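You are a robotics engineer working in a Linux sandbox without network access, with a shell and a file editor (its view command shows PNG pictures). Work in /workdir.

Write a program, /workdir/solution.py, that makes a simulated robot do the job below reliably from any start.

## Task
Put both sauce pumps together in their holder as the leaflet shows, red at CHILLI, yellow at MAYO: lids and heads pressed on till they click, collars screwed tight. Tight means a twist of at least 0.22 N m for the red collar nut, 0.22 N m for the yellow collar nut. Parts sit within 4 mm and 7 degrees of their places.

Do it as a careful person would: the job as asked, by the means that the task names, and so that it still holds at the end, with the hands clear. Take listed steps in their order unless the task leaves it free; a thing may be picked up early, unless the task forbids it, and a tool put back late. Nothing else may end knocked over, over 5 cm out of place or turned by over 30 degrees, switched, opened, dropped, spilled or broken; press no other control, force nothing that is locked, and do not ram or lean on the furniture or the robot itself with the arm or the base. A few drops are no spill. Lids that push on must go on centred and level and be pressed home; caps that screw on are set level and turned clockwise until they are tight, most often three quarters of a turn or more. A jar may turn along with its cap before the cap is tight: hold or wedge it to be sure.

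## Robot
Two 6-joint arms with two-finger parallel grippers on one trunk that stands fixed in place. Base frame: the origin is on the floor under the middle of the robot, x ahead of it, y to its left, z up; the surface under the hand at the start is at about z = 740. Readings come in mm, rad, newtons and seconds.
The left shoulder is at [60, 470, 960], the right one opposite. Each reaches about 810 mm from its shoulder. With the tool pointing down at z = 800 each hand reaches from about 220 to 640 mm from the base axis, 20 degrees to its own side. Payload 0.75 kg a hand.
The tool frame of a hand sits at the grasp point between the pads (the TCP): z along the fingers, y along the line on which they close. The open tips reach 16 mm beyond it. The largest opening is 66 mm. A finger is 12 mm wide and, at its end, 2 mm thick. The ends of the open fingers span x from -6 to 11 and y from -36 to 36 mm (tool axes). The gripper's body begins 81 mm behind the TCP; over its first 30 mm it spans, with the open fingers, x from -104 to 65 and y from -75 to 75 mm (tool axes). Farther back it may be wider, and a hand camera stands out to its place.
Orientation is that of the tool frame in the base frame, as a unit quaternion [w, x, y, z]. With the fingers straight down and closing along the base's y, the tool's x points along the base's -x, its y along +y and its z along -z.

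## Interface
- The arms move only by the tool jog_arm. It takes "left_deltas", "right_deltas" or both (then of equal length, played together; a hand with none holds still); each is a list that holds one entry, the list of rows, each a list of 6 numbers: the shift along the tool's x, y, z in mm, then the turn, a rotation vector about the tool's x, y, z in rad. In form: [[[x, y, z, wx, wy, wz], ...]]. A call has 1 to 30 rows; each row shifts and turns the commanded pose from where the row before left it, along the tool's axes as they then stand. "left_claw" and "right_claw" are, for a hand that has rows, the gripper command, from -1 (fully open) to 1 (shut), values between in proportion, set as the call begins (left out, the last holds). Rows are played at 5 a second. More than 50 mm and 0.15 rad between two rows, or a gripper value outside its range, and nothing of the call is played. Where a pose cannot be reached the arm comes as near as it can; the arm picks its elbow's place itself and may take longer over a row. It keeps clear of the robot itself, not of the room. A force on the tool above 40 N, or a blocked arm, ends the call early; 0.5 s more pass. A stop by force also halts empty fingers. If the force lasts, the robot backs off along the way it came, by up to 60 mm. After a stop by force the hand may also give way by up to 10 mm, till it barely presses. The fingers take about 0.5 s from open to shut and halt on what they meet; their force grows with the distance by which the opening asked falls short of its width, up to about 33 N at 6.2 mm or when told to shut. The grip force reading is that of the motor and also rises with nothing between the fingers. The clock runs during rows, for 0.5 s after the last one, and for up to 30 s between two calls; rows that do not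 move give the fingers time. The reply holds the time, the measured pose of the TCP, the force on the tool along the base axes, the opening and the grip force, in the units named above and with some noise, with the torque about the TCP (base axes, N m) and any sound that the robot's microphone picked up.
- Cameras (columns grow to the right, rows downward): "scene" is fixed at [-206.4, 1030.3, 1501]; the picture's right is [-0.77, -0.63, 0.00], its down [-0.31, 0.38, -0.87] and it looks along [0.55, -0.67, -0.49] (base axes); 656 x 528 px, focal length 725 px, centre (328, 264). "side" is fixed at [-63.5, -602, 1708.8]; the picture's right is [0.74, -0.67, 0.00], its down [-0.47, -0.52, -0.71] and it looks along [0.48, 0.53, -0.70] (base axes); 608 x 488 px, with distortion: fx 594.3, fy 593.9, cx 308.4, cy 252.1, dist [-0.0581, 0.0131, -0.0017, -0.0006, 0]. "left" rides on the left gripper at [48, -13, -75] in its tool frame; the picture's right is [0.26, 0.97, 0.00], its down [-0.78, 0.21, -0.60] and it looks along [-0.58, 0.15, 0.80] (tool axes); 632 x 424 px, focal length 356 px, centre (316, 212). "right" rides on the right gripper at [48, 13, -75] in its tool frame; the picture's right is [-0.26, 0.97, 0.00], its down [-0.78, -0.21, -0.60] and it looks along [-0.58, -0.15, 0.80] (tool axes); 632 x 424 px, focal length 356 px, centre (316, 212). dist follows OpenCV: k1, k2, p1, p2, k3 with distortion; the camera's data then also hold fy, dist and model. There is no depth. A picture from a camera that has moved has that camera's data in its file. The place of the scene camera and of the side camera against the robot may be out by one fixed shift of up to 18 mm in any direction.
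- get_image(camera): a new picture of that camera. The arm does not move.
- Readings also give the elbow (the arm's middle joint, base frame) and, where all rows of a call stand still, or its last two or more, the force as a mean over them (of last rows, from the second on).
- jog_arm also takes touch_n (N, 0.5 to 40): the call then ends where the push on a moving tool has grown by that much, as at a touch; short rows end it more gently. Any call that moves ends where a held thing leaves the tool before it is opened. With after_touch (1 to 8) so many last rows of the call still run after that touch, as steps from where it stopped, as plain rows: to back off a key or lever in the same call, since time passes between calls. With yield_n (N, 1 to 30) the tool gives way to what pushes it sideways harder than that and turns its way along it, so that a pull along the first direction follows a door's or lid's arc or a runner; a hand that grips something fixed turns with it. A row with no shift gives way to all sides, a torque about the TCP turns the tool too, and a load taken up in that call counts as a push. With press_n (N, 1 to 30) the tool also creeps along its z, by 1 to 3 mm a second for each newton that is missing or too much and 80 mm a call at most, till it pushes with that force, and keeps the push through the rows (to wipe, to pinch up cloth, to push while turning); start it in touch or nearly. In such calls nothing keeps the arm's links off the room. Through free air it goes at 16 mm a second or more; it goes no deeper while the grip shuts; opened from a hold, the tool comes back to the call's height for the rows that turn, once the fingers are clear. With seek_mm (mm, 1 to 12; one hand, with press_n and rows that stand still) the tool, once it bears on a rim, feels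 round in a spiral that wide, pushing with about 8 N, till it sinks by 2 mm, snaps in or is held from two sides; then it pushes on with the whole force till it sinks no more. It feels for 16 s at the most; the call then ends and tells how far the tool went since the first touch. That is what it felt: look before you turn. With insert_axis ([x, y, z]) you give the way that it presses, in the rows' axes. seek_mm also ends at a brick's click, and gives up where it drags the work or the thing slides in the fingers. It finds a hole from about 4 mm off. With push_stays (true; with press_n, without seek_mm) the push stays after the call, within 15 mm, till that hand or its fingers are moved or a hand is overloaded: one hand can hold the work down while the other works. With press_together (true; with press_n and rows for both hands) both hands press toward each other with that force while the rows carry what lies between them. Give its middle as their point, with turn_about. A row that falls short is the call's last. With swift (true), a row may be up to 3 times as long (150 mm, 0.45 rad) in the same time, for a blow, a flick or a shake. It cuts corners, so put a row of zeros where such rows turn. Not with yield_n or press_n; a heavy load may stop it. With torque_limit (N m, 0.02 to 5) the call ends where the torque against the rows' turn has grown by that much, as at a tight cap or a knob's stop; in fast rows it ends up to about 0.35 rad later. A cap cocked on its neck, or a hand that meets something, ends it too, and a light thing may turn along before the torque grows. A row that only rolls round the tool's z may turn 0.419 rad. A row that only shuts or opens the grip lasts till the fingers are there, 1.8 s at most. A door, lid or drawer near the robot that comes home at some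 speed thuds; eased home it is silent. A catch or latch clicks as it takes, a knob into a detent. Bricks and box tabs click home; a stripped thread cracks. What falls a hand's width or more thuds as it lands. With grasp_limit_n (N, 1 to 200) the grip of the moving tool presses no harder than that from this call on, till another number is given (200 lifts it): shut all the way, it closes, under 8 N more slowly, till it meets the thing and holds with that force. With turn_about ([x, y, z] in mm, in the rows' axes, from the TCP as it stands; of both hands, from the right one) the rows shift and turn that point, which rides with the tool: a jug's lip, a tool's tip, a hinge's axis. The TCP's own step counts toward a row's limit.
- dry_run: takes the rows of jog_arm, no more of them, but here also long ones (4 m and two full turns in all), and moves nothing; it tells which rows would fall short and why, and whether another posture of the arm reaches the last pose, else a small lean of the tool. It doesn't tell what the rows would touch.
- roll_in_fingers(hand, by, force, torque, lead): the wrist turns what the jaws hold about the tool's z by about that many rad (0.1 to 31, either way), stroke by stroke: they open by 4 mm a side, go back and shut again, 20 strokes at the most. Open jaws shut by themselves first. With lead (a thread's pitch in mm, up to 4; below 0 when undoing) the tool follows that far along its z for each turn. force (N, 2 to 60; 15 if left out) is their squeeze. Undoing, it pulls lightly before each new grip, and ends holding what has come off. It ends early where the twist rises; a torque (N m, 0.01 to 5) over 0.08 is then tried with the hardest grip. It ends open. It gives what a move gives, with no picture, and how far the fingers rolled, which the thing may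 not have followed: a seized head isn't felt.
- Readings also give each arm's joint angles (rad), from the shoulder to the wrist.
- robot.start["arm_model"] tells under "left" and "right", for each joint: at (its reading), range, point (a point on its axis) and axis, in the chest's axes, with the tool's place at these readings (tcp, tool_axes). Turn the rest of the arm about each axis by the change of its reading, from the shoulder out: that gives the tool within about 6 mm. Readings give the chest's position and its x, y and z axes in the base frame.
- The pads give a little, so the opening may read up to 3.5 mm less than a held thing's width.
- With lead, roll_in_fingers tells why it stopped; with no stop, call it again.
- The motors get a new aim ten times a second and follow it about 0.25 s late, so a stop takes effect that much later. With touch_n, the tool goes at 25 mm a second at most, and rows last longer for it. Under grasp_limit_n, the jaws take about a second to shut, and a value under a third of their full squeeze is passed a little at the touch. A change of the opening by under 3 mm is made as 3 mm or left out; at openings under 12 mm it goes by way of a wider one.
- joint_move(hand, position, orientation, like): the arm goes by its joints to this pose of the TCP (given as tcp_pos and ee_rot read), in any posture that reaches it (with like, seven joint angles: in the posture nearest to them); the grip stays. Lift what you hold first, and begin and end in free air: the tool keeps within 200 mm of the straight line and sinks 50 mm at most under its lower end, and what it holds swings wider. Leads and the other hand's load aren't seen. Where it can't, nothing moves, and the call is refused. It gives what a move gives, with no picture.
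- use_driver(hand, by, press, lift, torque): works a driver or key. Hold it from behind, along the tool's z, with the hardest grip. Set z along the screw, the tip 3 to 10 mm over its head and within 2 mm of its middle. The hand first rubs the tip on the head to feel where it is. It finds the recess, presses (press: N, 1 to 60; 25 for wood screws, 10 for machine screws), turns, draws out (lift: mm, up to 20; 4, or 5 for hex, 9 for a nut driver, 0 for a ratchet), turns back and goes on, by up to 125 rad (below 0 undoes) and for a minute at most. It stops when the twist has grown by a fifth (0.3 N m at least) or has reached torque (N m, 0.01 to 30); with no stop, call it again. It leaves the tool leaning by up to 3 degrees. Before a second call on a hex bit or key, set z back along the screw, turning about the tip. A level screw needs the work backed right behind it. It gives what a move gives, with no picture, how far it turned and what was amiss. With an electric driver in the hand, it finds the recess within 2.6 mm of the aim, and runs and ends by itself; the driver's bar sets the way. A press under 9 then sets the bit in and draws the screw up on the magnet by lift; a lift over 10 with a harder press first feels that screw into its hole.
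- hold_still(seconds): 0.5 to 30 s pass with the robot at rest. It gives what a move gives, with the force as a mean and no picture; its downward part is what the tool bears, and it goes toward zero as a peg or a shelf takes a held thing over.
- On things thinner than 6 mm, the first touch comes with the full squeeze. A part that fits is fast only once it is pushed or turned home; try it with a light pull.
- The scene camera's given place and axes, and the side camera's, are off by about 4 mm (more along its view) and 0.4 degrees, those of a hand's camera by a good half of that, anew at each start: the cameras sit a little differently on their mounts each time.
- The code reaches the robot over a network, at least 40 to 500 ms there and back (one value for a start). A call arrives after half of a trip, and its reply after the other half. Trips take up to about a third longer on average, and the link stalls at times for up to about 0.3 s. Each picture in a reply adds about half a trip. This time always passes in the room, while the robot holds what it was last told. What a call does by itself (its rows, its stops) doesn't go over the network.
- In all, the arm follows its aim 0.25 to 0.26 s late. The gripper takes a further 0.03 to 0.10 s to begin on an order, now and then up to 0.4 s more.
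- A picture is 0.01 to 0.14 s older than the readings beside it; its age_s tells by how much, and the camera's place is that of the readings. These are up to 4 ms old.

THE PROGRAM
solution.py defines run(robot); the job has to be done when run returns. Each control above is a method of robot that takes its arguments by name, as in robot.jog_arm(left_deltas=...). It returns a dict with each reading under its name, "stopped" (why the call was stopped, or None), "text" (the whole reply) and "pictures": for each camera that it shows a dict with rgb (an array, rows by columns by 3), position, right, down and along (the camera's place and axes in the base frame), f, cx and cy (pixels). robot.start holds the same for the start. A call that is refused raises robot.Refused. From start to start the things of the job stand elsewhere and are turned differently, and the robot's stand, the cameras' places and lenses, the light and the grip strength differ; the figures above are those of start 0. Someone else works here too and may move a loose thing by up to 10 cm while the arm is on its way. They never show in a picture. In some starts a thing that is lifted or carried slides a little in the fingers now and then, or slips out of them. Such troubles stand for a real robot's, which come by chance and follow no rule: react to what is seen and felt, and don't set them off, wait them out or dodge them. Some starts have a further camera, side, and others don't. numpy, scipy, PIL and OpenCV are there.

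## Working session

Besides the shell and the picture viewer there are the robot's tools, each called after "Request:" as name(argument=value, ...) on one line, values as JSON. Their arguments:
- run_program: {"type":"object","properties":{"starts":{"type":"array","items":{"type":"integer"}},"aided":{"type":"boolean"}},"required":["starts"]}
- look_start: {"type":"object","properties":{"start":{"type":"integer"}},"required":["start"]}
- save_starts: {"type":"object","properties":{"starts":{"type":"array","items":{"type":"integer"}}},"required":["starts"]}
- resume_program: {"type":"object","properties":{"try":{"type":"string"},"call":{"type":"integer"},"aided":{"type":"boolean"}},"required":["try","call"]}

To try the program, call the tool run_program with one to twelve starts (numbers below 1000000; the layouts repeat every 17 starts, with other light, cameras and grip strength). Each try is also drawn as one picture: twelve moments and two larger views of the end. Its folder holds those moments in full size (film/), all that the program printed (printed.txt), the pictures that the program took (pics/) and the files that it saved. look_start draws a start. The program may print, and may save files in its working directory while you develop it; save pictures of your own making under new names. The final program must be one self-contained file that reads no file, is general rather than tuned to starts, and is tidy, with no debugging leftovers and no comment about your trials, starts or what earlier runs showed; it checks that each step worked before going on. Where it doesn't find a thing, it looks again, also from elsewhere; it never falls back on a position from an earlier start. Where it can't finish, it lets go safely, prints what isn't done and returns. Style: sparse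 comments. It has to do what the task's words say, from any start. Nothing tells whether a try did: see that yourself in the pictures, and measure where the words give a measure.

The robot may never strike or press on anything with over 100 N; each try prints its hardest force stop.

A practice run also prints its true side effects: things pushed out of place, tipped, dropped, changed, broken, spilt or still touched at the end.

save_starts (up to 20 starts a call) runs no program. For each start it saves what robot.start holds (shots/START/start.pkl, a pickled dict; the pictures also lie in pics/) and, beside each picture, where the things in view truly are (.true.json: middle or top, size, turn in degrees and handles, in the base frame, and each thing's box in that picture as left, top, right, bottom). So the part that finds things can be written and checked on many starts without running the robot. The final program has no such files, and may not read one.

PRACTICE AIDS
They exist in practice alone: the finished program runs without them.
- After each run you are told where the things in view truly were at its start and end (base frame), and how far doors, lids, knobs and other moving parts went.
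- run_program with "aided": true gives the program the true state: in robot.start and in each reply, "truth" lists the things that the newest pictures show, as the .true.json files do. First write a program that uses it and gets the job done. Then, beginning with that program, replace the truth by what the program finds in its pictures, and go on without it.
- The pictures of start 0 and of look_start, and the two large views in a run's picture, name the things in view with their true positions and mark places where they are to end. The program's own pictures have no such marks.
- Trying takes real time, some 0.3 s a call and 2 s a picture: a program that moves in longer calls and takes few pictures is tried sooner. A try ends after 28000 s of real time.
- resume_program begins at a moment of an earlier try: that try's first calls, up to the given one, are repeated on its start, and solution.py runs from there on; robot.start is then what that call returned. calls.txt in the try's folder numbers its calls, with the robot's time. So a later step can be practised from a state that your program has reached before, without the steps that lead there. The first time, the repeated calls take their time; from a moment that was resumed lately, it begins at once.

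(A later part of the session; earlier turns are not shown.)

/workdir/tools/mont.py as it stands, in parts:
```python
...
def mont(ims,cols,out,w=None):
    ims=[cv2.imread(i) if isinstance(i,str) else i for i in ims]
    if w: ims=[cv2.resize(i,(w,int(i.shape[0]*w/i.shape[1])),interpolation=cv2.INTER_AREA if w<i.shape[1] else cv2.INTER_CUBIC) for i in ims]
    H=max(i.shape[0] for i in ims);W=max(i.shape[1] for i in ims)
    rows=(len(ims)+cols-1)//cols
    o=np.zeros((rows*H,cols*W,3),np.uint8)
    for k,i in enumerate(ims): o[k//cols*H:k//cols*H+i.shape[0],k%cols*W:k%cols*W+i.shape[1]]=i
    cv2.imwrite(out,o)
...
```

```bash
cd /workdir && cat src/c_kin.py src/d_view.py
```

```text
# ---------------------------------------------------------------- arm and hand model

UPPER_ARM, FOREARM, HAND = np.array([59.55, 0, 300]), 300.0, 199.8
JOINT_LOW = np.array([-160, -60, 27, -158, 12, -158]) * DEG
JOINT_HIGH = np.array([160, 67, 160, 158, 122, 158]) * DEG
OPEN = 66.0
# Sections of a finger: z, its x range, and its inner and outer y beyond half the opening.
FINGER = np.array([(16.5, 0, 8.5, 0, 1.5), (0, -8, 11, 1.4, 8.5), (-20, -17, 15, 3.1, 17), (-33, -23, 19, 4.2, 22),
                   (-41, -26, 27, 4.9, 24.5), (-50, -30, 29.5, 5.7, 26.5), (-59, -26, 25, 6.5, 27), (-75, -22, 19, 6.5, 27)])


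def finger_sections(width, side):
    return np.array([[(x, side * (width / 2 + y), z) for x in (x0, x1) for y in (y0, y1)] for z, x0, x1, y0, y1 in FINGER])


class Kinematics:
    """One arm. errors: six joint offsets, two sags under the hand's weight, six for the camera's mount."""

    SPREAD = np.r_[np.array([1, 0.5, 0.5, 3, 3, 3, 0.2, 0.2]) * DEG, [1.5] * 3, [0.2 * DEG] * 3]

    def __init__(self, shoulder):
        self.shoulder = np.asarray(shoulder, float)
        self.errors = np.zeros(14)

    def links(self, q):
        upper = rot(q[0] * Z) @ rot(q[1] * Y)
        fore = upper @ rot(q[2] * Y)
        elbow = self.shoulder + upper @ UPPER_ARM
        return elbow, elbow + FOREARM * fore[:, 2], fore @ rot(q[3] * Z) @ rot(q[4] * Y) @ rot(q[5] * Z)

    def forward(self, q):
        _, wrist, R = self.links(q)
        return pose(wrist + HAND * R[:, 2], R)

    def inverse(self, T):
        """Joint angles for one pose or a stack of poses; out of reach, the elbow comes out straight."""
        x, y, z = np.moveaxis(T[..., :3, 3] - HAND * T[..., :3, 2] - self.shoulder, -1, 0)
        upper, crook = norm(UPPER_ARM), np.arctan2(UPPER_ARM[0], UPPER_ARM[2])
        bend = np.arccos(np.clip((x * x + y * y + z * z - upper ** 2 - FOREARM ** 2) / (2 * upper * FOREARM), -1, 1))
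        rise = np.arctan2(np.hypot(x, y), z) - np.arctan2(FOREARM * np.sin(bend), upper + FOREARM * np.cos(bend))
        yaw, pitch = np.arctan2(y, x), np.asarray(rise + bend)[..., None]
        side = heading(yaw + np.pi / 2)
        along = heading(yaw) * np.sin(pitch) + Z * np.cos(pitch)
        M = np.stack([np.cross(side, along), side, along], -2) @ T[..., :3, :3]
        return np.stack([yaw, rise - crook, bend + crook, np.arctan2(M[..., 1, 2], M[..., 0, 2]),
                         np.arccos(np.clip(M[..., 2, 2], -1, 1)), np.arctan2(M[..., 2, 1], -M[..., 2, 0])], -1)

    def joint_errors(self, q, errors=None):
        errors = self.errors if errors is None else errors
        elbow, wrist, R = self.links(q)
        weight = np.cross(Z, R[:, 2])
        loads = weight @ unit(wrist - elbow), weight @ R @ rot(-q[5] * Z)[:, 1]
        return errors[:6] + np.r_[0, 0, 0, errors[6:8] * loads, 0]

    def true_tool(self, q, errors=None):
        return self.forward(q + self.joint_errors(q, errors))

    def true_camera(self, q, mount, errors=None):
        errors = self.errors if errors is None else errors
        return self.true_tool(q, errors) @ nudged(mount, errors[8:])

    def jacobian(self, q):
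        T = self.forward(q)
        return np.array([offset(self.forward(q + 1e-4 * d), T) for d in np.eye(6)]).T / 1e-4


# ---------------------------------------------------------------- pictures and pose fitting

def ramp(x, low, high):
    return np.clip((x - low) / (high - low), 0, 1)


def sample(image, uv, how=cv2.INTER_LINEAR):
    flat = uv.reshape(len(uv), -1, 2).astype(np.float32)
    return cv2.remap(image, flat, None, how).reshape(uv.shape[:-1] + image.shape[2:])


def camera_pose(picture):
    axes = np.array([picture["right"], picture["down"], picture["along"]]).T
    return pose(picture["position"], Rotation.from_matrix(axes).as_matrix())


class View:
    """A picture of a hand's camera."""

    def __init__(self, picture, arm, q, width):
        self.rgb, self.arm, self.q = np.asarray(picture["rgb"]), arm, q
        self.f, self.centre = picture["f"], np.array([picture["cx"], picture["cy"]]) - 0.5
        self.mount = inv(arm.forward(q)) @ camera_pose(picture)
        self.slack = np.zeros(6)
        self.maps = {}
        self.update()
        self.clear = np.zeros(self.rgb.shape[:2], np.uint8)
        self.clear[1:-1, 1:-1] = 1
        for side in (-1, 1):
            sections = self.project(apply(self.tool, finger_sections(width, side)))
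            for pair in zip(sections, sections[1:]):
                cv2.fillConvexPoly(self.clear, cv2.convexHull(np.clip(np.concatenate(pair), -2e4, 2e4).astype(np.int32)), 0)
        self.clear = cv2.erode(self.clear, np.ones((11, 11), np.uint8))

    def update(self):
        self.T = nudged(self.arm.true_camera(self.q, self.mount), self.slack)
        self.eye = self.T[:3, 3]
        self.tool = self.T @ inv(nudged(self.mount, self.arm.errors[8:]))

    def project(self, P):
        local = unapply(self.T, P)
        return self.f * local[..., :2] / np.maximum(local[..., 2:], 1) + self.centre

    def rays(self, uv):
        return unit(np.c_[(uv - self.centre) / self.f, np.ones(len(uv))]) @ self.T[:3, :3].T

    def shows(self, P):
        return sample(self.clear, self.project(P), cv2.INTER_NEAREST) > 0

    def frame_of(self, thing):
        return pose() if thing.hand is None else self.tool if thing.hand is self.arm else thing.hand.tool

    def unhidden(self, P, others):
        seen = self.shows(P)
        rays, far = unit(P - self.eye), norm(P - self.eye)
        for other in others:
            T = self.frame_of(other) @ other.T
            near = seen & (norm(np.cross(rays, apply(T, other.shape.middle) - self.eye)) < other.shape.reach)
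            if near.any():
                seen[near] = other.shape.hit(unapply(T, self.eye), rays[near] @ T[:3, :3]) > far[near] - 2.5
        return seen

    def outline(self, thing, others=(), spacing=4):
        """The visible edge points of a thing, their pixels and their normals in the picture."""
        T = self.frame_of(thing) @ thing.T
        eye = unapply(T, self.eye)
        P, D = thing.shape.edges(eye, max(spacing * norm(eye - thing.shape.middle) / self.f, thing.shape.reach / 25))
        P, D = apply(T, P), D @ T[:3, :3].T
        seen = self.unhidden(P, [t for t in others if t is not thing]) if len(P) else []
        uv = self.project(P[seen])
        along = unit(self.project(P[seen] + D[seen] * 0.1) - uv)
        return P[seen], uv, along[:, ::-1] * [-1, 1]

    def tint(self, colour):
        """How much each pixel has this colour, from 0 to 1."""
        if "red" not in self.maps:
            r, g, b = cv2.split(np.log(cv2.GaussianBlur(self.rgb.astype(np.float32), (0, 0), 0.7) + 6))
            warm, sandy = r - g - self.arm.cast[0], g - b - self.arm.cast[1]
            tints = {"red": ramp(warm - 1.2 * np.maximum(sandy, 0), 0.2, 0.45),
                     "yellow": ramp(sandy - 1.5 * np.abs(warm), 0.25, 0.55),
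                     "blue": ramp(-warm - sandy, 0.2, 0.4) * ramp(-sandy, 0.05, 0.12),
                     "grey": ramp(warm + sandy, -0.38, -0.2) * ramp(warm + sandy, 0.42, 0.27)}
            self.maps.update({name: (255 * m).astype(np.uint8) for name, m in tints.items()})
        return self.maps[colour].astype(np.float32) / 255

    def tones(self, colour):
        r, g, b = cv2.split(np.sqrt(cv2.GaussianBlur(self.rgb.astype(np.float32), (0, 0), 0.7) / 255))
        return cv2.merge([(r + g + b) / 3, r - b, (r + b) / 2 - g, 0.1 * self.tint(colour)])

    def edge_offsets(self, tones, uv, normals, reach):
        """Signed distance along each normal to the likeliest edge, and that edge's strength."""
        steps = np.arange(-reach - 1, reach + 1.1, 0.5)
        at = uv[:, None] + steps[:, None] * normals[:, None]
        along = normals[:, None, ::-1] * [1.2, -1.2]
        a, b = sample(tones, at + along), sample(tones, at - along)
        mean = (a + b) / 2
        slope = norm(mean[:, 2:] - mean[:, :-2])
        before, here, after = slope[:, :-2], slope[:, 1:-1], slope[:, 2:]
        peak = (here >= before) & (here > after) & (here > norm(a - b)[:, 2:-2] / 1.6)
        peak &= sample(self.clear, at[:, 2:-2], cv2.INTER_NEAREST) > 0
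        strength = peak * here ** 2 / (here ** 2 + 0.02 ** 2)
        best = np.arange(len(uv)), (strength * np.sqrt(here) * np.exp(-(steps[2:-2] / reach) ** 2 * 2)).argmax(1)
        fine = (after - before)[best] / np.maximum(2 * (2 * here - after - before)[best], 1e-9)
        return steps[2:-2][best[1]] + 0.5 * np.clip(fine, -0.5, 0.5), strength[best]


def fit(spreads, views, others=(), reaches=(6, 4, 3, 2, 2), slack=(0.4, 0.08 * DEG), belief=None):
    """Moves things, each within its spread, so that their edges match the views.

    belief, a pair of arms and the information held on their errors, lets those errors be refined too.
    Returns for each thing the share of its edge points that were found, and their number.
    """
    things = list(spreads)
    arms, information = belief or ((), np.zeros((0, 0)))
    first = [t.T for t in things]
    known = np.concatenate([[]] + [a.errors for a in arms])
    spread = np.concatenate([spreads[t] for t in things] + [np.repeat(slack, 3)] * len(views))
    size = len(spread) + len(known)
    prior = np.diag(np.r_[1 / spread ** 2, 0 * known])
    prior[len(spread):, len(spread):] = information
    scene = things + [t for t in others if t not in spreads]
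    for reach in reaches:
        H = prior.copy()
        g = -prior @ np.concatenate([offset(t.T, T) for t, T in zip(things, first)] + [v.slack for v in views]
                                    + [np.concatenate([[]] + [a.errors for a in arms]) - known])
        found, total = np.zeros(len(things)), np.zeros(len(things))
        for j, view in enumerate(views):
            columns, chain, tones = 6 * (len(things) + j) + np.arange(6), np.eye(6), {}
            if arms:
                T = view.arm.true_camera(view.q, view.mount)
                moved = [offset(view.arm.true_camera(view.q, view.mount, view.arm.errors + 1e-4 * d), T) for d in np.eye(14)]
                columns = np.r_[columns, len(spread) + 14 * arms.index(view.arm) + np.arange(14)]
                chain = np.c_[chain, np.array(moved).T / 1e-4]
            for i, thing in enumerate(things):
                P, uv, normals = view.outline(thing, scene)
                if len(P) < 6:
                    continue
                if thing.colour not in tones:
                    tones[thing.colour] = view.tones(thing.colour)
                miss, strength = view.edge_offsets(tones[thing.colour], uv, normals, reach)
                local, frame = unapply(view.T, P), view.frame_of(thing)
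                push = np.c_[normals, -(normals * local[:, :2]).sum(1) / local[:, 2]] * view.f / local[:, 2:] @ view.T[:3, :3].T
                lever = np.cross(P - (frame @ thing.T)[:3, 3], push)
                J = np.c_[push @ frame[:3, :3], lever @ frame[:3, :3],
                          np.c_[push, np.cross(P - view.eye, push)] @ chain * -(thing.hand is not view.arm)]
                weight = strength / (1 + (miss / (0.4 * reach)) ** 2) ** 2 / (0.6 * reach) ** 2
                at = np.r_[6 * i + np.arange(6), columns]
                H[np.ix_(at, at)] += J.T * weight @ J
                g[at] += J.T * weight @ miss
                found[i] += (np.sqrt(strength) * (np.abs(miss) < 1.3)).sum()
                total[i] += len(P)
        step = np.linalg.solve(H, g)
        moves = step[:len(spread)].reshape(-1, 6)
        for thing, move in zip(things, moves):
            thing.T = nudged(thing.T, move)
        for arm, change in zip(arms, step[len(spread):].reshape(-1, 14)):
            arm.errors = arm.errors + change
        for view, move in zip(views, moves[len(things):]):
            view.slack = view.slack + move
            view.update()
    return {t: (f / max(n, 1), n) for t, f, n in zip(things, found, total)}


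def matched_features(views):
    sift, features, pairs = cv2.SIFT_create(1000, contrastThreshold=0.02), [], []
    for view in views:
        mask = cv2.erode(view.clear, np.ones((17, 17), np.uint8))
        points, codes = sift.detectAndCompute(cv2.cvtColor(view.rgb, cv2.COLOR_RGB2GRAY), mask)
        if len(points) > 12:
            xy = (np.array([p.pt for p in points]) - 0.25 - view.centre) / view.f
            features.append((view, np.c_[xy, np.ones(len(xy))], np.sqrt(codes / codes.sum(1, keepdims=True))))
    for (a, rays_a, codes_a), (b, rays_b, codes_b) in itertools.combinations(features, 2):
        likeness = codes_a @ codes_b.T
        partner = likeness.argmax(1)
        second, best = (1 - np.partition(likeness, -2, axis=1)[:, -2:]).T
        plane = unit(np.cross(b.eye - a.eye, rays_a @ a.T[:3, :3].T))
        good = np.flatnonzero((best < 0.56 * second) & (likeness.argmax(0)[partner] == np.arange(len(partner)))
                              & (np.abs((plane * unit(rays_b[partner] @ b.T[:3, :3].T)).sum(1)) < 0.25))
        if len(good) >= 12:
            inliers = cv2.findEssentialMat(rays_a[good, :2], rays_b[partner[good], :2], np.eye(3), cv2.RANSAC, 0.99, 1 / a.f)[1]
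            good = good[inliers.ravel() > 0] if inliers is not None else []
        if len(good) >= 12:
            good = good[::len(good) // 40 + 1]
            pairs.append(([views.index(a)] * len(good), [views.index(b)] * len(good), rays_a[good], rays_b[partner[good]]))
    return pairs


def calibrate(arms, views):
    """Finds the arms' errors from features that several views share; returns the information gained."""
    i, j, rays_i, rays_j = joined(matched_features(views))
    spread = np.tile(Kinematics.SPREAD, len(arms))

    def misses(x):
        errors = dict(zip(arms, (x * spread).reshape(-1, 14)))
        T = np.array([v.arm.true_camera(v.q, v.mount, errors[v.arm]) for v in views])
        Ri, Rj, base = T[i, :3, :3], T[j, :3, :3], T[j, :3, 3] - T[i, :3, 3]
        u, v = np.einsum("nij,nj->ni", Ri, rays_i), np.einsum("nij,nj->ni", Rj, rays_j)
        line_j, line_i = np.einsum("nji,nj->ni", Rj, np.cross(base, u)), np.einsum("nji,nj->ni", Ri, np.cross(base, v))
        return (line_j * rays_j).sum(1) / norm(np.c_[line_i[:, :2], line_j[:, :2]]) * views[0].f

    x = np.zeros(len(spread))
    for scale in (30, 15, 8, 8, 4, 4, 2, 2, 1, 1, 0.6, 0.6, 0.6):
        miss = misses(x)
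        J = np.array([misses(x + 1e-3 * d) - miss for d in np.eye(len(x))]).T / 1e-3
        weight = 1 / (1 + (miss / scale) ** 2) / (2 * scale) ** 2
        H = J.T * weight @ J + np.eye(len(x))
        x -= np.linalg.solve(H, J.T * weight @ miss + x)
    for arm, errors in zip(arms, (x * spread).reshape(-1, 14)):
        arm.errors = errors
    for view in views:
        view.update()
    return H / np.outer(spread, spread)
```

```bash
cd /workdir && cat src/e_arm.py exp/common.py exp/pp.py exp/p6.py tools/dev.py tools/build.sh tools/last.sh tools/lay.py
```

```text
# ---------------------------------------------------------------- moving an arm

class Trouble(Exception):
    """A step did not work out."""


def blend(a, b, share):
    return nudged(a, share * offset(b, a))


class Arm(Kinematics):
    """The joints are soft and stick, so each is aimed past its goal by a lead that depends on its direction."""

    LEAD = np.array([0, -1.0, -0.6, 0, -0.15, 0]) * DEG
    PLAY = np.array([0.25, 0.55, 0.45, 0.12, 0.12, 0.2]) * DEG

    def __init__(self, robot, name):
        start = robot.start
        model = start["arm_model"][name]
        super().__init__(np.round(start["chest position"]) + model["point"][1])
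        self.robot, self.name, self.other, self.held = robot, name, None, None
        self.side = np.sign(self.shoulder[1])
        self.signs = np.where([1, 0, 0, 1, 0, 1], np.sign(model["axis"][0][2]), 1)
        self.cast = np.zeros(2)
        self.trim, self.way, self.stuck = np.zeros((3, 6))
        self.read(start)
        self.aim = self.forward(self.q)

    def read(self, reply):
        q = np.delete(reply[self.name + "_joint angles"], 2) * self.signs
        J = self.jacobian(q)[:3]
        miss = reply[self.name + "_tcp_pos"] - self.forward(q)[:3, 3]
        self.q = q + J.T @ np.linalg.solve(J @ J.T + 300 ** 2 * np.eye(3), miss)
        self.width = reply[self.name + "_gripper_width"]
        self.force, self.torque = np.array(reply[self.name + "_force"]), np.array(reply[self.name + "_torque"])

    @property
    def tool(self):
        return self.true_tool(self.q)

    def call(self, control, **arguments):
        reply = getattr(self.robot, control)(**arguments)
        for arm in (self, self.other):
            if arm.name + "_tcp_pos" in reply:
                arm.read(reply)
        return reply

    def look(self):
        self.wait()
        return View(self.robot.get_image(camera=self.name)["pictures"][self.name], self, self.q, self.width)

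    def joints_for(self, T):
        q = self.inverse(T)
        return q - self.joint_errors(q)

    def resync(self):
        """Sets the aim anew where the arm stands; rows are counted from the aim."""
        q = self.q + self.LEAD
        self.aim, self.trim, self.way = self.forward(q), np.zeros(6), np.zeros(6)
        self.call("joint_move", hand=self.name, position=self.aim[:3, 3].tolist(), like=np.insert(q * self.signs, 2, 0).tolist(),
                  orientation=np.roll(Rotation.from_matrix(self.aim[:3, :3]).as_quat(), 1).tolist())

    def play(self, aims, width=None, **options):
        rows = []
        for aim in aims:
            start, step = self.aim, offset(aim, self.aim)
            count = int(max(norm(step[:3]) / 49, norm(step[3:]) / 0.145)) + 1
            for k in range(count):
                to = blend(start, aim, (k + 1) / count)
                rows.append(offset(inv(self.aim) @ to, pose()).tolist())
                self.aim = to
        if width is not None:
            options[self.name + "_claw"] = float(np.clip(1 - 2 * width / OPEN, -1, 1))
        for k in range(0, len(rows), 30):
            reply = self.call("jog_arm", **{self.name + "_deltas": [rows[k:k + 30]]}, **options)
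            if reply["stopped"]:
                break
        return reply

    def wait(self, rows=1, **options):
        return self.play([self.aim] * rows, **options)

    def follow(self, path, **options):
        aims, last = [], self.q
        for q in map(self.joints_for, path):
            self.way = np.where(np.abs(q - last) > 0.08 * DEG, np.sign(q - last), self.way)
            self.trim *= np.exp(-norm(q - last) / 0.3)
            aims.append(self.forward(q + self.LEAD + self.trim + self.way * self.PLAY))
            last = q
        return self.play(aims, **options)

    def move(self, *goals, pace=30, **options):
        """Goes in straight lines through the goals, easing in and out."""
        stops = [self.tool, *goals]
        steps = [offset(b, a) for a, b in zip(stops, stops[1:])]
        marks = np.cumsum([0] + [max(norm(s[:3]), 280 * norm(s[3:]), 1e-3) for s in steps])
        count = int(marks[-1] / pace) + 2
        speed = np.minimum(np.minimum(np.arange(count) + 1, count - np.arange(count)), 3)
        at = np.interp(np.cumsum(speed) / speed.sum() * marks[-1], marks, np.arange(len(stops)))[:-1]
        return self.follow([blend(stops[int(s)], stops[int(s) + 1], s % 1) for s in at] + stops[-1:], **options)

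    def miss(self, goal, point):
        return np.r_[apply(goal, point) - apply(self.tool, point), offset(goal, self.tool)[3:]]

    def correct(self, goal, point=16 * Z, depth_weight=0.4, **options):
        """One small step toward the goal, by the joints that need not turn back for it."""
        weights = np.r_[1, 1, depth_weight, [0.8 / DEG] * 3]
        J = self.jacobian(self.q)
        J[:3] += np.cross(J[3:].T, self.tool[:3, :3] @ point).T
        J, wanted = J * weights[:, None], self.miss(goal, point) * weights
        choices = []
        for used in grid(*[(0, 1)] * 6):
            A = J * used
            dq = np.linalg.solve(A.T @ A + (0.3 / DEG) ** 2 * np.eye(6), A.T @ wanted)
            turning = used * (dq * self.way <= 0)
            choices.append((norm(A @ dq - wanted) ** 2 + 0.02 * used.sum() + turning @ (0.25 * self.PLAY * norm(J.T)) ** 2, dq, used))
        _, dq, used = min(choices, key=lambda c: c[0])
        way, before = np.where(used, np.sign(dq), self.way), self.q
        aim = self.inverse(self.aim) + 0.8 * dq + 0.6 * (way - self.way) * self.PLAY
        aim += used * (way == self.way) * self.stuck * way * 0.3 * self.PLAY
        reply = self.play([self.forward(aim)], **options)
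        self.way, self.stuck = way, used * ((self.q - before) * way < 0.25 * np.abs(dq))
        self.trim = aim - self.q - self.LEAD - way * self.PLAY
        return reply

    def settle(self, goal, point=16 * Z, across=0.6, depth=1.5, tries=10):
        self.stuck = np.zeros(6)
        for _ in range(tries):
            miss = self.miss(goal, point)
            if norm(miss[:2]) < across and abs(miss[2]) < depth and norm(miss[3:]) < (0.7 + across) * DEG:
                return True
            self.correct(goal, point, across / depth)
        return False


def hand_turn(yaw=0.0, lean=0.0, toward=0.0):
    """Fingers down, turned by yaw, then leant so that they point toward a bearing."""
    return rot(lean * heading(toward - np.pi / 2)) @ rot(yaw * Z) @ np.diag([-1.0, 1, -1])


import pickle, sys, time
np.set_printoptions(suppress=True,linewidth=170,precision=2)
LOG=open('log.txt','w',buffering=1)
def say(*a): print(*a,file=LOG)
def setup(robot):
    s=int(os.getcwd().split('start')[-1].split('_')[0])
    if 'arm_model' not in robot.start: robot.start['arm_model']=pickle.load(open(f'/workdir/shots/{s}/start.pkl','rb'))['arm_model']
    L,R=Arm(robot,'left'),Arm(robot,'right');L.other,R.other=R,L
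    (L.errors,R.errors),T=pickle.load(open(f'/workdir/runs/cal{s}.pkl','rb'))
    return L,R,[Thing(*t) for t in T]
def extra(r): return [t for t in r['text'].split('\n') if not t.startswith(('time','left_','right_','chest','left joints','right joints'))]
GRIP=np.array([3,0,10.])
def gp(point,lean,toward,yaw=0):
    R=hand_turn((toward+yaw)*DEG,lean*DEG,toward*DEG);return pose(np.array(point)-R@GRIP,R)
def tr(r,name,near=None):
    c=[t for t in r['truth'] if name in t['name']]
    if near is not None: c.sort(key=lambda t:norm(np.array(t['centre'])-near))
    return c[0] if c else None
def rep(a,tag,name=None,r=None):
    r=r or a.wait();t=tr(r,name,a.tool[:3,3]) if name else None
    say(tag,'grip',apply(a.tool,GRIP).round(1),'w',a.width,r[a.name+'_grip_force'],'F',a.force,'M',a.torque,(t['centre'],t['yaw'],t['tilt']) if t else '',r['stopped'] or '',extra(r) or '')
    return r
def watch(a,point,dist,az,el):
    R=hand_turn(az*DEG,(53-el)*DEG,az*DEG);m=inv(a.forward(a.q0))@a.cam0
    d=R@unit(m[:3,2]-0.15*m[:3,1]);return pose(np.array(point)-dist*d-R@m[:3,3],R)
def setup2(robot):
    L,R,T=setup(robot)
    S=pickle.load(open('/workdir/shots/2/start.pkl','rb'))
    for a in (L,R): a.q0=np.delete(S[a.name+'_joint angles'],2)*a.signs;a.cam0=camera_pose(S['pictures'][a.name]);a.resync()
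    return L,R,T
SH=[]
def shot(a,tag=''):
    r=a.wait();p=a.robot.get_image(camera=a.name)
    SH.append(dict(h=a.name,im=p['pictures'][a.name],q=a.q,w=a.width,q2=a.other.q,truth=p.get('truth'),tag=tag));pickle.dump(SH,open('shots.pkl','wb'))
def ok(a,*Ts):
    for T in Ts:
        q=a.inverse(T);assert (q>JOINT_LOW).all() and (q<JOINT_HIGH).all(),(q/DEG,T[:3,3])
def pick(a,p,lean,b,name,w,lift=150,yaw=0,**k):
    G=gp(p,lean,b,yaw);ok(a,G,shifted(G,lift*Z))
    a.move(shifted(G,lift*Z),width=w);a.move(shifted(G,25*Z));a.settle(shifted(G,25*Z),across=1,tries=4);shot(a,name)
    a.move(G,pace=8);a.settle(G,across=1,tries=4);rep(a,'at',name);a.wait(5,width=0,**k);r=rep(a,'shut',name)
    a.move(shifted(G,50*Z),pace=10);a.move(shifted(G,lift*Z));r=rep(a,'lift',name);shot(a,name+' held')
    t=tr(r,name,a.tool[:3,3])
    return inv(a.tool)@pose(np.r_[t['centre'][:2],apply(a.tool,GRIP)[2]])

def put(a,J,p,turn,name,deep,w=30,lim=10,release=True,up=40):
    """p: grip point at first touch"""
    P=pose(p,rot(turn*DEG*Z))@inv(J);ok(a,P,shifted(P,20*Z))
    a.move(shifted(P,25*Z));a.move(shifted(P,4*Z),pace=6);a.settle(shifted(P,4*Z));rep(a,'over',name);shot(a,name+' over');shot(a.other,name+' over')
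    sunk=lambda:p[2]-(a.tool@J)[2,3]
    for k in range(12):
        r=a.follow([shifted(P,d*Z) for d in (2,0,-2,-3)]);rep(a,f'peck {sunk():.1f} {a.miss(P,J[:3,3])[:2]}',name,r)
        if sunk()>1.8: break
        r=a.follow([shifted(P,d*Z) for d in (3,8,8,6,4)]);t=tr(r,name,a.tool[:3,3]);u=tr(r,'red plunger')
        e=np.r_[np.array(u['centre'][:2])-t['centre'][:2],0]-a.miss(P,J[:3,3])[:3]*[1,1,0]
        P=shifted(P,0.6*e);say(e,a.settle(shifted(P,3*Z),J[:3,3],across=0.5))
    for d in np.arange(8,deep,4):
        r=a.follow([shifted(P,-d*Z)]);rep(a,f'down {d} {sunk():.1f}',name,r)
        if a.force[2]>lim or r['stopped']: break
    shot(a.other,name+' in')
    if release:
        a.wait(3,width=w);rep(a,'open',name);a.move(shifted(a.tool,up*Z));rep(a,'up',name);shot(a,name+' done');shot(a.other,name+' done')
def yaws(r): return ' '.join(f"{n[4:7]} {[int(c) for c in t['centre']]} y{t['yaw']:.0f} t{t['tilt']}" for n in ('red collar','red jar lid','holder') for t in [tr(r,n)] if t)+f" rel {(tr(r,'red collar')['yaw']-tr(r,'red jar lid')['yaw'])%360}"
K=np.array([205,205,220,35,35,35.])
def push(a,P,F):
    q=a.joints_for(P);tau=a.jacobian(q)[:3].T@F/1000
    return a.play([a.forward(q+a.LEAD+tau/K)])
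def test(a,c,P,press,sides):
    for k,s in enumerate(sides):
        Q=turned(P,rot(-4*k*DEG*Z),c);Q=shifted(Q,a.miss(Q,GRIP)[:3]*-np.array([.7,.7,1]))
        r=push(a,Q,s*Q[:3,1]-press*Z);say(s,a.miss(turned(P,rot(-4*k*DEG*Z),c),GRIP)[:3].round(1),a.force,a.torque[2],extra(r) or '',yaws(r))
def run(robot):
    L,R,T=setup2(robot)
    c=np.array([432,126,881]);L.wait(2,width=66);G=gp(c,0,-30);L.move(G);L.settle(G);L.wait(2,width=0)
    test(L,c,G,8,[0,0,0,2,2,3,3,4,4,5,5,6,6,7,7,8,8,9,9,10,10])
    G=turned(G,rot(-80*DEG*Z),c);L.move(G);L.wait(2,width=66);L.move(shifted(G,110*Z),gp((350,400,1000),0,0))
    c=np.array(tr(L.wait(),'red collar')['centre']);G=gp(c,52,88,0)
    R.move(G@pose(-70*Z));R.move(G,pace=10);R.settle(G);R.wait(3,width=0)
    test(R,c,G,8,[0,0,0,2,2,3,3,4,4,5,5,6,6,7,7,8])
import sys,glob,pickle,time
sys.path.insert(0,'tools')
for _f in sorted(glob.glob('src/[a-z]_*.py')): exec(compile(open(_f).read(),_f,'exec'))
from mont import mont
from lay import things as lay_things
np.set_printoptions(suppress=True,linewidth=170,precision=2)
def truth_things(ts):
    out=[]
    for t in ts:
        k=t['name'].split()[-1];c=t['name'].split()[0];c=c if c in('red','yellow') else 'grey'
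        if t['tilt']>10 and k!='ball': continue
        R=rot(t['yaw']*DEG*Z);p=np.array(t['centre'])-R@SHAPES[k].middle
        p[2]=t['foot_top_z'][0] if k!='ball' else p[2]
        out.append(Thing(k,c,pose(p,R)))
    return out
def draw(v,things,s=1,mask=True):
    o=cv2.resize(v.rgb[...,::-1],None,fx=s,fy=s,interpolation=cv2.INTER_CUBIC)
    if mask: cv2.drawContours(o,[c*s for c in cv2.findContours(v.clear,cv2.RETR_LIST,cv2.CHAIN_APPROX_SIMPLE)[0]],-1,(255,0,255))
    for t in things:
        for u in v.outline(t,things)[1]: cv2.circle(o,tuple(np.rint(((u+.5)*s-.5)*16).astype(int)),10 if s<3 else 16,(0,255,0),-1,cv2.LINE_AA,4)
    return o
def crop(v,t,things,n=400):
    u=v.project(apply(v.frame_of(t)@t.T,t.shape.corners));c=(u.min(0)+u.max(0))/2;s=n/((u.max(0)-u.min(0)).max()*1.05+10)
    M=np.array([[-s,0,n/2+s*c[0]],[0,-s,n/2+s*c[1]]]);o=cv2.warpAffine(v.rgb[...,::-1].copy(),M,(n,n),flags=cv2.INTER_CUBIC)
    for x in v.outline(t,things,5)[1]: cv2.circle(o,tuple(np.rint((M[:,:2]@x+M[:,2])*16).astype(int)),14,(0,255,0),-1,cv2.LINE_AA,4)
    return o
def mkarms():
    A={'left':Kinematics((60,470,960)),'right':Kinematics((60,-470,960))}
    for n,a in A.items(): a.cast=np.zeros(2);a.name=n
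    return A
def canon(side,j):
    s=-1 if side=='left' else 1
    return np.array([s*j[0],j[1],j[3],s*j[4],j[5],s*j[6]])
def shots(run,cal=2):
    A=mkarms();(A['left'].errors,A['right'].errors),_=pickle.load(open(f'runs/cal{cal}.pkl','rb'))
    out=[]
    for s in pickle.load(open(f'runs/{run}/shots.pkl','rb')):
        v=View(s['im'],A[s['h']],s['q'],s['w']);v.truth=s['truth'];v.tag=s['tag'];out.append(v)
    return out
def tt(v,kind,near):
    T=[t for t in truth_things(v.truth) if t.kind not in('tray','leaflet')]
    return min((t for t in T if t.kind==kind),key=lambda t:norm(t.middle-near)),T
#!/bin/bash
cd /workdir; cat src/[a-y]_*.py > solution.py
if [ -n "$1" ]; then cat exp/common.py "$@" >> solution.py; fi
python3 -m py_compile solution.py
#!/bin/bash
cd /workdir; d=$(ls -d runs/[0-9]*/ | tail -1); echo $d; cat ${d}log.txt | cut -c1-330
python3 - $d ${1:-3} ${2:-600} <<'P'
import sys,glob,cv2; sys.path.insert(0,'tools')
from mont import mont
f=[x for x in sorted(glob.glob(sys.argv[1]+'pics/*.png')) if '/000_' not in x]
if f: mont([cv2.imread(x)[::-1,::-1] for x in f],int(sys.argv[2]),'view/a.png',int(sys.argv[3]))
P
import json,glob,pickle,sys
def things(s):
    T={}
    for f in glob.glob(f'shots/{s}/pics/*.true.json'):
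        for t in json.load(open(f))['things']:
            k=(t['name'],tuple(t['centre']))
            T.setdefault(k,dict(t,cams=''))['cams']+=f.split('_')[-1][:2]+' '
    return [T[k] for k in sorted(T)]
if __name__=='__main__':
  for s in sys.argv[1:]:
    st=pickle.load(open(f'shots/{s}/start.pkl','rb'))
    print('==',s,list(st['pictures']),st['left_tcp_pos'],st['right_tcp_pos'],st['chest position'],st['arm_model']['left']['point'][1],st['pictures']['scene']['position'])
    print('; '.join(f"{t['name'].replace('yellow','Y').replace('red ','R ').replace('banded ','').replace('twin pump ','').replace('pump ','').replace('valve ','').replace('return ','').replace('spout ','').replace('collar ','').replace('jar lid','lid')} {int(t['centre'][0])},{int(t['centre'][1])},{int(t['foot_top_z'][0])}"+(f" y{int(t['yaw'])}" if 'holder' in t['name'] or t['tilt'] else '')+(f" T{t['tilt']}" if t['tilt'] else '') for t in things(s)))
```

```bash
cd /workdir && python3 tools/lay.py 0 1 2 3 4 5 6 7 8 9 10 11 12 13 14 15 16
```

```text
== 0 ['scene', 'right', 'left', 'side'] [262.2, 124.0, 1086.0] [340.4, -701.3, 1062.8] [0.1, -0.1, 960.1] [60.0, 470.0, 0.0] [-206.4 1030.3 1501. ]
barrel 616,485,748; barrel 625,-251,749 y-33 T90; R jar 717,480,748; R nut 516,483,748; R lid 711,-331,748; R plunger 624,-144,740; R head 340,312,740; spring 584,-372,748; spring 609,365,748; holder 480,108,740 y151; ball 440,281,740; ball 488,-230,748; Y jar 711,-219,748; Y nut 336,-182,740; Y lid 711,359,748; Y plunger 616,415,748
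== 1 ['scene', 'right', 'left', 'side'] [265.7, 116.9, 1077.0] [380.6, -168.6, 969.6] [-0.1, 0.1, 960.1] [60.0, 470.0, 0.0] [ -85.2  848.6 1220.1]
barrel 566,-255,748; barrel 567,460,727 y117 T80; R jar 661,421,748; R nut 466,433,748; R lid 678,-384,747 y-109 T2; R plunger 540,-334,748; R head 378,234,740; spring 538,-385,748; spring 566,295,748; holder 502,-10,740 y89; ball 385,311,740; ball 404,-298,740; Y jar 661,-269,748; Y nut 492,-252,748; Y lid 652,314,748; Y plunger 511,372,748
== 2 ['scene', 'right', 'left', 'side'] [330.6, 124.8, 1037.9] [322.0, -145.7, 1026.0] [-0.1, 0.1, 959.9] [60.0, 470.0, 0.0] [  65.6  927.7 1351.2]
barrel 642,514,735 y45 T92; barrel 644,-269,748; R jar 711,421,748; R nut 539,436,748; R lid 732,-400,748; R plunger 585,-427,748; R head 509,297,748; spring 566,286,748; spring 637,-435,748; holder 481,97,740 y-30; ball 418,303,740; ball 479,-312,740; Y jar 738,-288,748; Y nut 409,-263,740; Y lid 711,309,748; Y plunger 586,352,748
== 3 ['scene', 'right', 'left', 'side'] [282.9, 60.2, 1053.0] [339.4, -244.3, 1068.7] [-0.0, 0.1, 960.1] [60.0, 470.0, 0.0] [ 132.5  903.3 1153.9]
barrel 593,461,751 y-168 T90; barrel 616,-255,748; R jar 711,421,748; R nut 516,433,748; R lid 711,-381,748; R plunger 616,-325,748; R head 433,228,740; spring 605,-473,736 y177 T90; spring 637,281,748; holder 489,-72,740 y18; ball 464,-316,757; ball 533,213,740; Y jar 711,-269,748; Y nut 550,-284,748; Y lid 711,309,748; Y plunger 579,327,748
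== 4 ['scene', 'right', 'left', 'side'] [319.6, 151.3, 1021.2] [341.7, -85.3, 1016.5] [0.2, 0.0, 960.1] [60.0, 470.0, 0.0] [ 160.4  898.7 1284.9]
barrel 553,463,732 y47 T86; barrel 559,-179,743 y-65 T88; R jar 661,471,748; R nut 466,483,748; R lid 661,-331,748; R plunger 593,-452,733 y-26 T94; R head 450,289,739 y-158 T7; spring 588,-319,748; spring 594,494,748; holder 500,100,740 y-80; ball 373,-294,740; ball 431,391,748; Y jar 661,-219,748; Y nut 356,-196,740; Y lid 661,359,748; Y plunger 521,376,748
== 5 ['scene', 'right', 'left', 'side'] [285.0, 46.9, 1037.4] [342.1, -294.4, 1050.7] [-0.1, 0.1, 960.0] [60.0, 470.0, 0.0] [  17.7 -876.5 1283.7]
barrel 535,-335,734 y148 T78; barrel 559,362,734 y86 T86; R jar 661,321,748; R nut 466,333,748; R lid 661,-481,748; R plunger 566,-425,748; R head 349,328,740; spring 545,216,748; spring 566,-495,748; holder 495,-77,740 y-83; ball 396,-404,740; ball 434,110,740; Y jar 661,-369,748; Y nut 498,-495,748; Y lid 661,209,748; Y plunger 515,280,748
== 6 ['scene', 'right', 'left', 'side'] [277.6, 81.3, 1048.9] [328.0, -128.9, 1021.8] [0.0, 0.1, 960.1] [60.0, 470.0, 0.0] [ -66.5  812.4 1211.2]
barrel 561,463,743 y74 T88; barrel 566,-255,748; R jar 661,421,748; R nut 466,433,748; R lid 661,-381,748; R plunger 566,-325,748; R head 351,245,740; spring 544,308,748; spring 575,-366,748; holder 468,-62,740 y179; ball 394,-354,740; ball 508,352,748; Y jar 661,-269,748; Y nut 482,-266,748; Y lid 661,309,748; Y plunger 585,278,748
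== 7 ['scene', 'right', 'left', 'side'] [338.4, 101.1, 1023.5] [338.1, -245.8, 1081.6] [0.2, -0.1, 960.0] [60.0, 470.0, 0.0] [ 259.2 -976.4 1159.3]
barrel 511,-498,748 y163 T95; barrel 565,417,748; R jar 661,406,748; R nut 466,412,748; R lid 641,-444,748; R plunger 563,-377,748; R head 424,149,740; spring 563,-447,748; spring 588,280,748; holder 481,-85,740 y107; ball 446,-354,748; ball 505,169,740; Y jar 659,-322,748; Y nut 481,-292,748; Y lid 665,294,748; Y plunger 532,313,748
== 8 ['scene', 'right', 'left', 'side'] [333.6, 116.3, 1033.9] [326.3, -134.3, 1017.4] [0.0, 0.0, 960.1] [60.0, 470.0, 0.0] [  21.7  896.7 1180.3]
barrel 560,-197,739 y102 T92; barrel 596,457,734 y154 T77; R jar 711,421,748; R nut 491,442,748; R lid 711,-381,748; R plunger 616,-325,748; R head 556,345,748; spring 616,-395,748; spring 616,295,748; holder 465,78,740 y116; ball 445,244,740; ball 552,-238,748; Y jar 711,-269,748; Y nut 360,-251,740; Y lid 711,309,748; Y plunger 635,337,748
== 9 ['scene', 'right', 'left', 'side'] [338.4, 99.8, 968.1] [457.4, -297.9, 995.1] [-0.1, 0.1, 960.2] [60.0, 470.0, 0.0] [ 232.9  883.  1200.4]
barrel 595,-279,735 y-27 T87; barrel 597,404,748; R jar 692,395,748; R nut 481,409,748; R lid 711,-431,748; R plunger 567,-447,748; R head 454,287,748; spring 608,239,748; spring 619,-474,748; holder 543,-69,740 y-91; ball 465,138,736 y-159 T141; ball 542,-342,748; Y jar 711,-319,748; Y nut 299,-344,740; Y lid 697,283,748; Y plunger 564,335,748
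== 10 ['scene', 'right', 'left', 'side'] [273.7, 96.1, 1079.4] [315.3, -159.2, 1085.0] [-0.0, 0.1, 960.0] [60.0, 470.0, 0.0] [-6.0000e-01  8.2170e+02  1.1741e+03]
barrel 542,-193,723 y76 T86; barrel 566,394,734 y150 T86; R jar 711,421,748; R nut 516,433,748; R lid 732,-403,747 y9 T2; R plunger 648,-423,748; R head 382,259,740; spring 608,-426,748; spring 624,266,748; holder 473,57,740 y-113; ball 503,228,740; ball 594,-412,744 y118 T111; Y jar 718,-275,748; Y nut 347,-298,740; Y lid 711,309,748; Y plunger 601,307,748
== 11 ['scene', 'right', 'left', 'side'] [344.2, 76.5, 1024.6] [300.0, -187.6, 1090.2] [0.1, 0.2, 960.0] [60.0, 470.0, 0.0] [ 188.3 -948.  1190. ]
barrel 566,-305,748; barrel 566,385,748; R jar 661,371,748; R nut 466,383,748; R lid 670,-425,748; R plunger 579,-406,748; R head 340,282,740; spring 519,219,748; spring 535,-469,748; holder 456,29,740 y-115; ball 382,221,740; ball 389,-397,740; Y jar 661,-319,748; Y nut 497,-314,748; Y lid 661,259,748; Y plunger 527,327,748
== 12 ['scene', 'right', 'left', 'side'] [264.5, 119.0, 1080.7] [309.3, -171.9, 1064.2] [0.3, 0.0, 960.1] [60.0, 470.0, 0.0] [  32.  -759.5 1312.7]
barrel 566,-255,748; barrel 566,435,748; R jar 661,421,748; R nut 466,433,748; R lid 661,-381,748; R plunger 540,-314,748; R head 475,294,748; spring 566,-395,748; spring 587,382,748; holder 508,21,740 y-85; ball 430,422,743 y97 T71; ball 487,-260,748; Y jar 661,-269,748; Y nut 343,-285,740; Y lid 661,309,748; Y plunger 522,382,748
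== 13 ['scene', 'right', 'left', 'side'] [331.3, 121.8, 996.9] [314.9, -160.7, 1078.8] [-0.0, -0.1, 959.8] [60.0, 470.0, 0.0] [ -145.9 -1053.6  1412.9]
barrel 594,490,729 y158 T79; barrel 595,-252,727 y-35 T80; R jar 655,462,748; R nut 498,476,748; R lid 664,-396,747 y-64 T1; R plunger 547,-351,748; R head 493,214,740; spring 537,308,748; spring 547,-424,748; holder 514,-22,740 y-87; ball 400,-318,740; ball 497,338,748; Y jar 661,-269,748; Y nut 483,-390,748; Y lid 653,350,748; Y plunger 559,408,748
== 14 ['scene', 'right', 'left', 'side'] [332.0, 120.4, 1045.1] [299.5, -188.5, 1096.2] [-0.1, 0.0, 959.9] [60.0, 470.0, 0.0] [ -23.1 -787.7 1314. ]
barrel 511,293,739 y87 T86; barrel 537,-295,738 y-8 T88; R jar 651,383,748; R nut 455,387,748; R lid 661,-431,748; R plunger 566,-375,748; R head 444,183,740; spring 518,246,748; spring 566,-445,748; holder 434,42,740 y-5; ball 404,-374,740; ball 478,247,748; Y jar 659,-307,748; Y nut 464,-331,748; Y lid 656,271,748; Y plunger 541,358,748
== 15 ['scene', 'right', 'left', 'side'] [369.3, 195.5, 1021.0] [279.6, -72.1, 1045.8] [-0.0, 0.2, 959.7] [60.0, 470.0, 0.0] [  85.3  979.6 1125.9]
barrel 566,485,748; barrel 592,-167,732 y175 T104; R jar 661,471,748; R nut 466,483,748; R lid 661,-331,748; R plunger 552,-242,748; R head 497,262,740; spring 540,-325,748; spring 760,521,736 y94 T90; holder 486,32,740 y-93; ball 383,457,740; ball 387,-203,740; Y jar 661,-219,748; Y nut 370,-273,740; Y lid 661,359,748; Y plunger 527,431,748
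== 16 ['scene', 'right', 'left', 'side'] [332.7, 117.8, 1014.4] [320.0, -149.5, 1023.2] [0.1, -0.0, 960.2] [60.0, 470.0, 0.0] [ 119.2  861.  1327.3]
barrel 586,-291,739 y4 T86; barrel 613,450,748; R jar 708,435,748; R nut 513,449,748; R lid 711,-381,748; R plunger 570,-414,748; R head 510,296,748 y2 T1; spring 614,333,748; spring 637,-358,748; holder 517,0,740 y113; ball 426,328,740; ball 478,-269,748; Y jar 684,-264,748; Y nut 300,-232,740; Y lid 707,323,748; Y plunger 568,365,748
```

View /workdir/start0/pics/000_side.png

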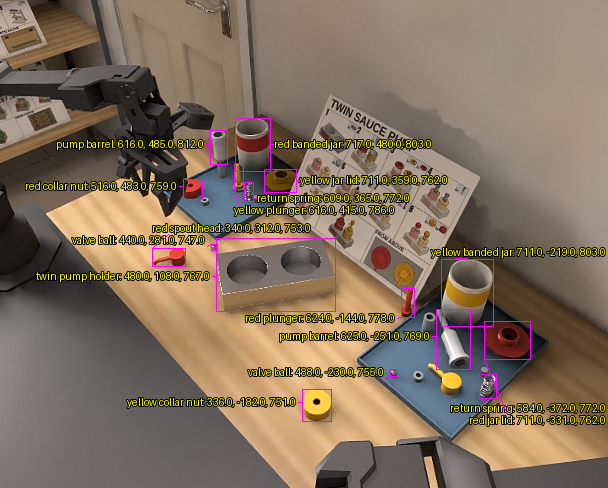

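View /workdir/start0/pics/000_scene.png

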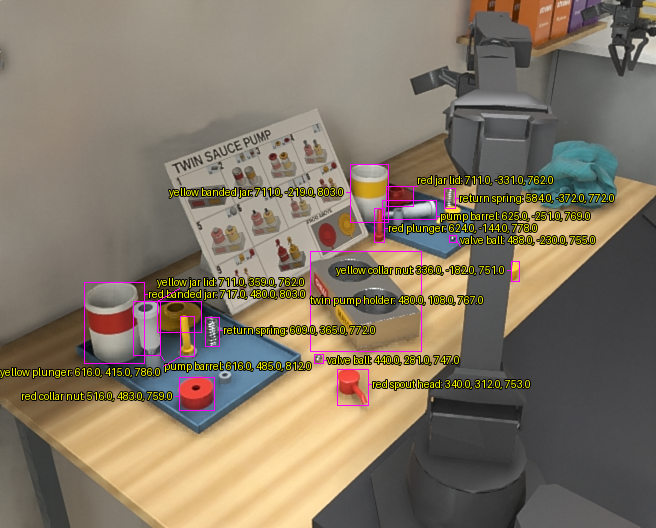

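```bash
cd /workdir && cat tools/mont.py tools/cal.py exp/calib.py; ls runs | tail -30; python3 - <<'P'
import sys,cv2,glob; sys.path.insert(0,'tools')
from mont import mont
f=sorted(glob.glob('runs/005_start9/pics/*.png'))
print(len(f))
mont([cv2.imread(x) for x in f[4:90:10]],3,'view/a.png',500)
P
```

```text
import sys,cv2,numpy as np
def mont(ims,cols,out,w=None):
    ims=[cv2.imread(i) if isinstance(i,str) else i for i in ims]
    if w: ims=[cv2.resize(i,(w,int(i.shape[0]*w/i.shape[1])),interpolation=cv2.INTER_AREA if w<i.shape[1] else cv2.INTER_CUBIC) for i in ims]
    H=max(i.shape[0] for i in ims);W=max(i.shape[1] for i in ims)
    rows=(len(ims)+cols-1)//cols
    o=np.zeros((rows*H,cols*W,3),np.uint8)
    for k,i in enumerate(ims): o[k//cols*H:k//cols*H+i.shape[0],k%cols*W:k%cols*W+i.shape[1]]=i
    cv2.imwrite(out,o)
if __name__=='__main__':
    mont(sys.argv[4:],int(sys.argv[2]),sys.argv[1],int(sys.argv[3]) or None)
import sys; sys.path.insert(0,'tools')
from dev import *
for s,trays in ((2,[(616,365,0),(640,-339,-3)]),(0,[(616,415,0),(616,-275,0)]),(9,[(600,334,3),(616,-375,0)])):
    L=pickle.load(open(f'runs/005_start{s}/log.pkl','rb'));A=mkarms()
    V=[View(l['im'],A[l['h']],canon(l['h'],l['r'][l['h']+'_joint angles']),66) for l in L[::3]]
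    t=time.time();arms=list(A.values());I=calibrate(arms,V);print(time.time()-t)
    sc=np.r_[[DEG]*8,1,1,1,[DEG]*3]
    for a in arms: print(a.errors/sc)
    T=truth_things(lay_things(s));sp={t:np.array([.5,.5,.3,.005,.005,.01]) for t in T}
    for x,y,a in trays: sp[Thing('tray','blue',pose((x,y,740),rot(a*DEG*Z)))]=STANDING
    t=time.time();r=fit(sp,V,reaches=(12,12,8,6,4,3,2,2),belief=(arms,I));print(time.time()-t)
    for a in arms: print(a.errors/sc)
    print([(str(t),round(x[0],2)) for t,x in r.items()]);print(np.std([v.slack for v in V],0)/sc[8:])
    pickle.dump(([a.errors for a in arms],[(t.kind,t.colour,t.T) for t in sp]),open(f'runs/cal{s}.pkl','wb'))
    if s==2: mont([draw(V[i],list(sp),2) for i in (3,8,13,19)],2,'view/a.png',950)
def run(robot):
    s=robot.start; rng=np.random.default_rng(1); L=[]
    P={h:(np.array(s[h+'_tcp_pos']),Rq(s[h+'_ee_rot'])) for h in SH}
    def go(h,p,R,**k):
        rr=rows(*P[h],np.array(p,float),R)+[[0]*6]*3;P[h]=(np.array(p,float),R)
        while rr: r=robot.jog_arm(**{h+'_deltas':[rr[:30]]},**k);rr=rr[30:]
        return r
    for h,sg in (('left',1),('right',-1)): go(h,(330,sg*520,1050),down())
    for h,sg in (('left',1),('right',-1)):
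        n=0
        while n<45:
            y=sg*(480-n*12+rng.uniform(-60,60))
            p=np.array([rng.uniform(300,540),y,rng.uniform(930 if abs(y)>100 else 860,1100)])
            R=down(rng.uniform(-60,60)-sg*20,rng.uniform(0,35),rng.uniform(-180,180))
            q=ik(h,p,R)
            if q is None or abs(q[5])>2.6 or q[4]>2.1 or q[4]<0.3: continue
            n+=1
            r=go(h,p,R);im=robot.get_image(camera=h)['pictures'][h]
            r.pop('truth',0)
            L.append(dict(h=h,cmd=(p,R),r=r,im=im))
        go(h,(330,sg*200,1050),down());go(h,(330,sg*520,1050),down())
    pickle.dump(L,open('log.pkl','wb'))
002_start0
003_start0
005_start0
005_start2
005_start9
006_start0
006_start9
007_start2
008_start2
009_start2
010_start2
011_start2
012_start2
013_start2
014_start2
015_start2
016_start2
017_start2
018_start2
019_start2
020_start2
021_start2
022_start2
023_start2
024_start2
cal0.pkl
cal2.pkl
cal9.pkl
94
```

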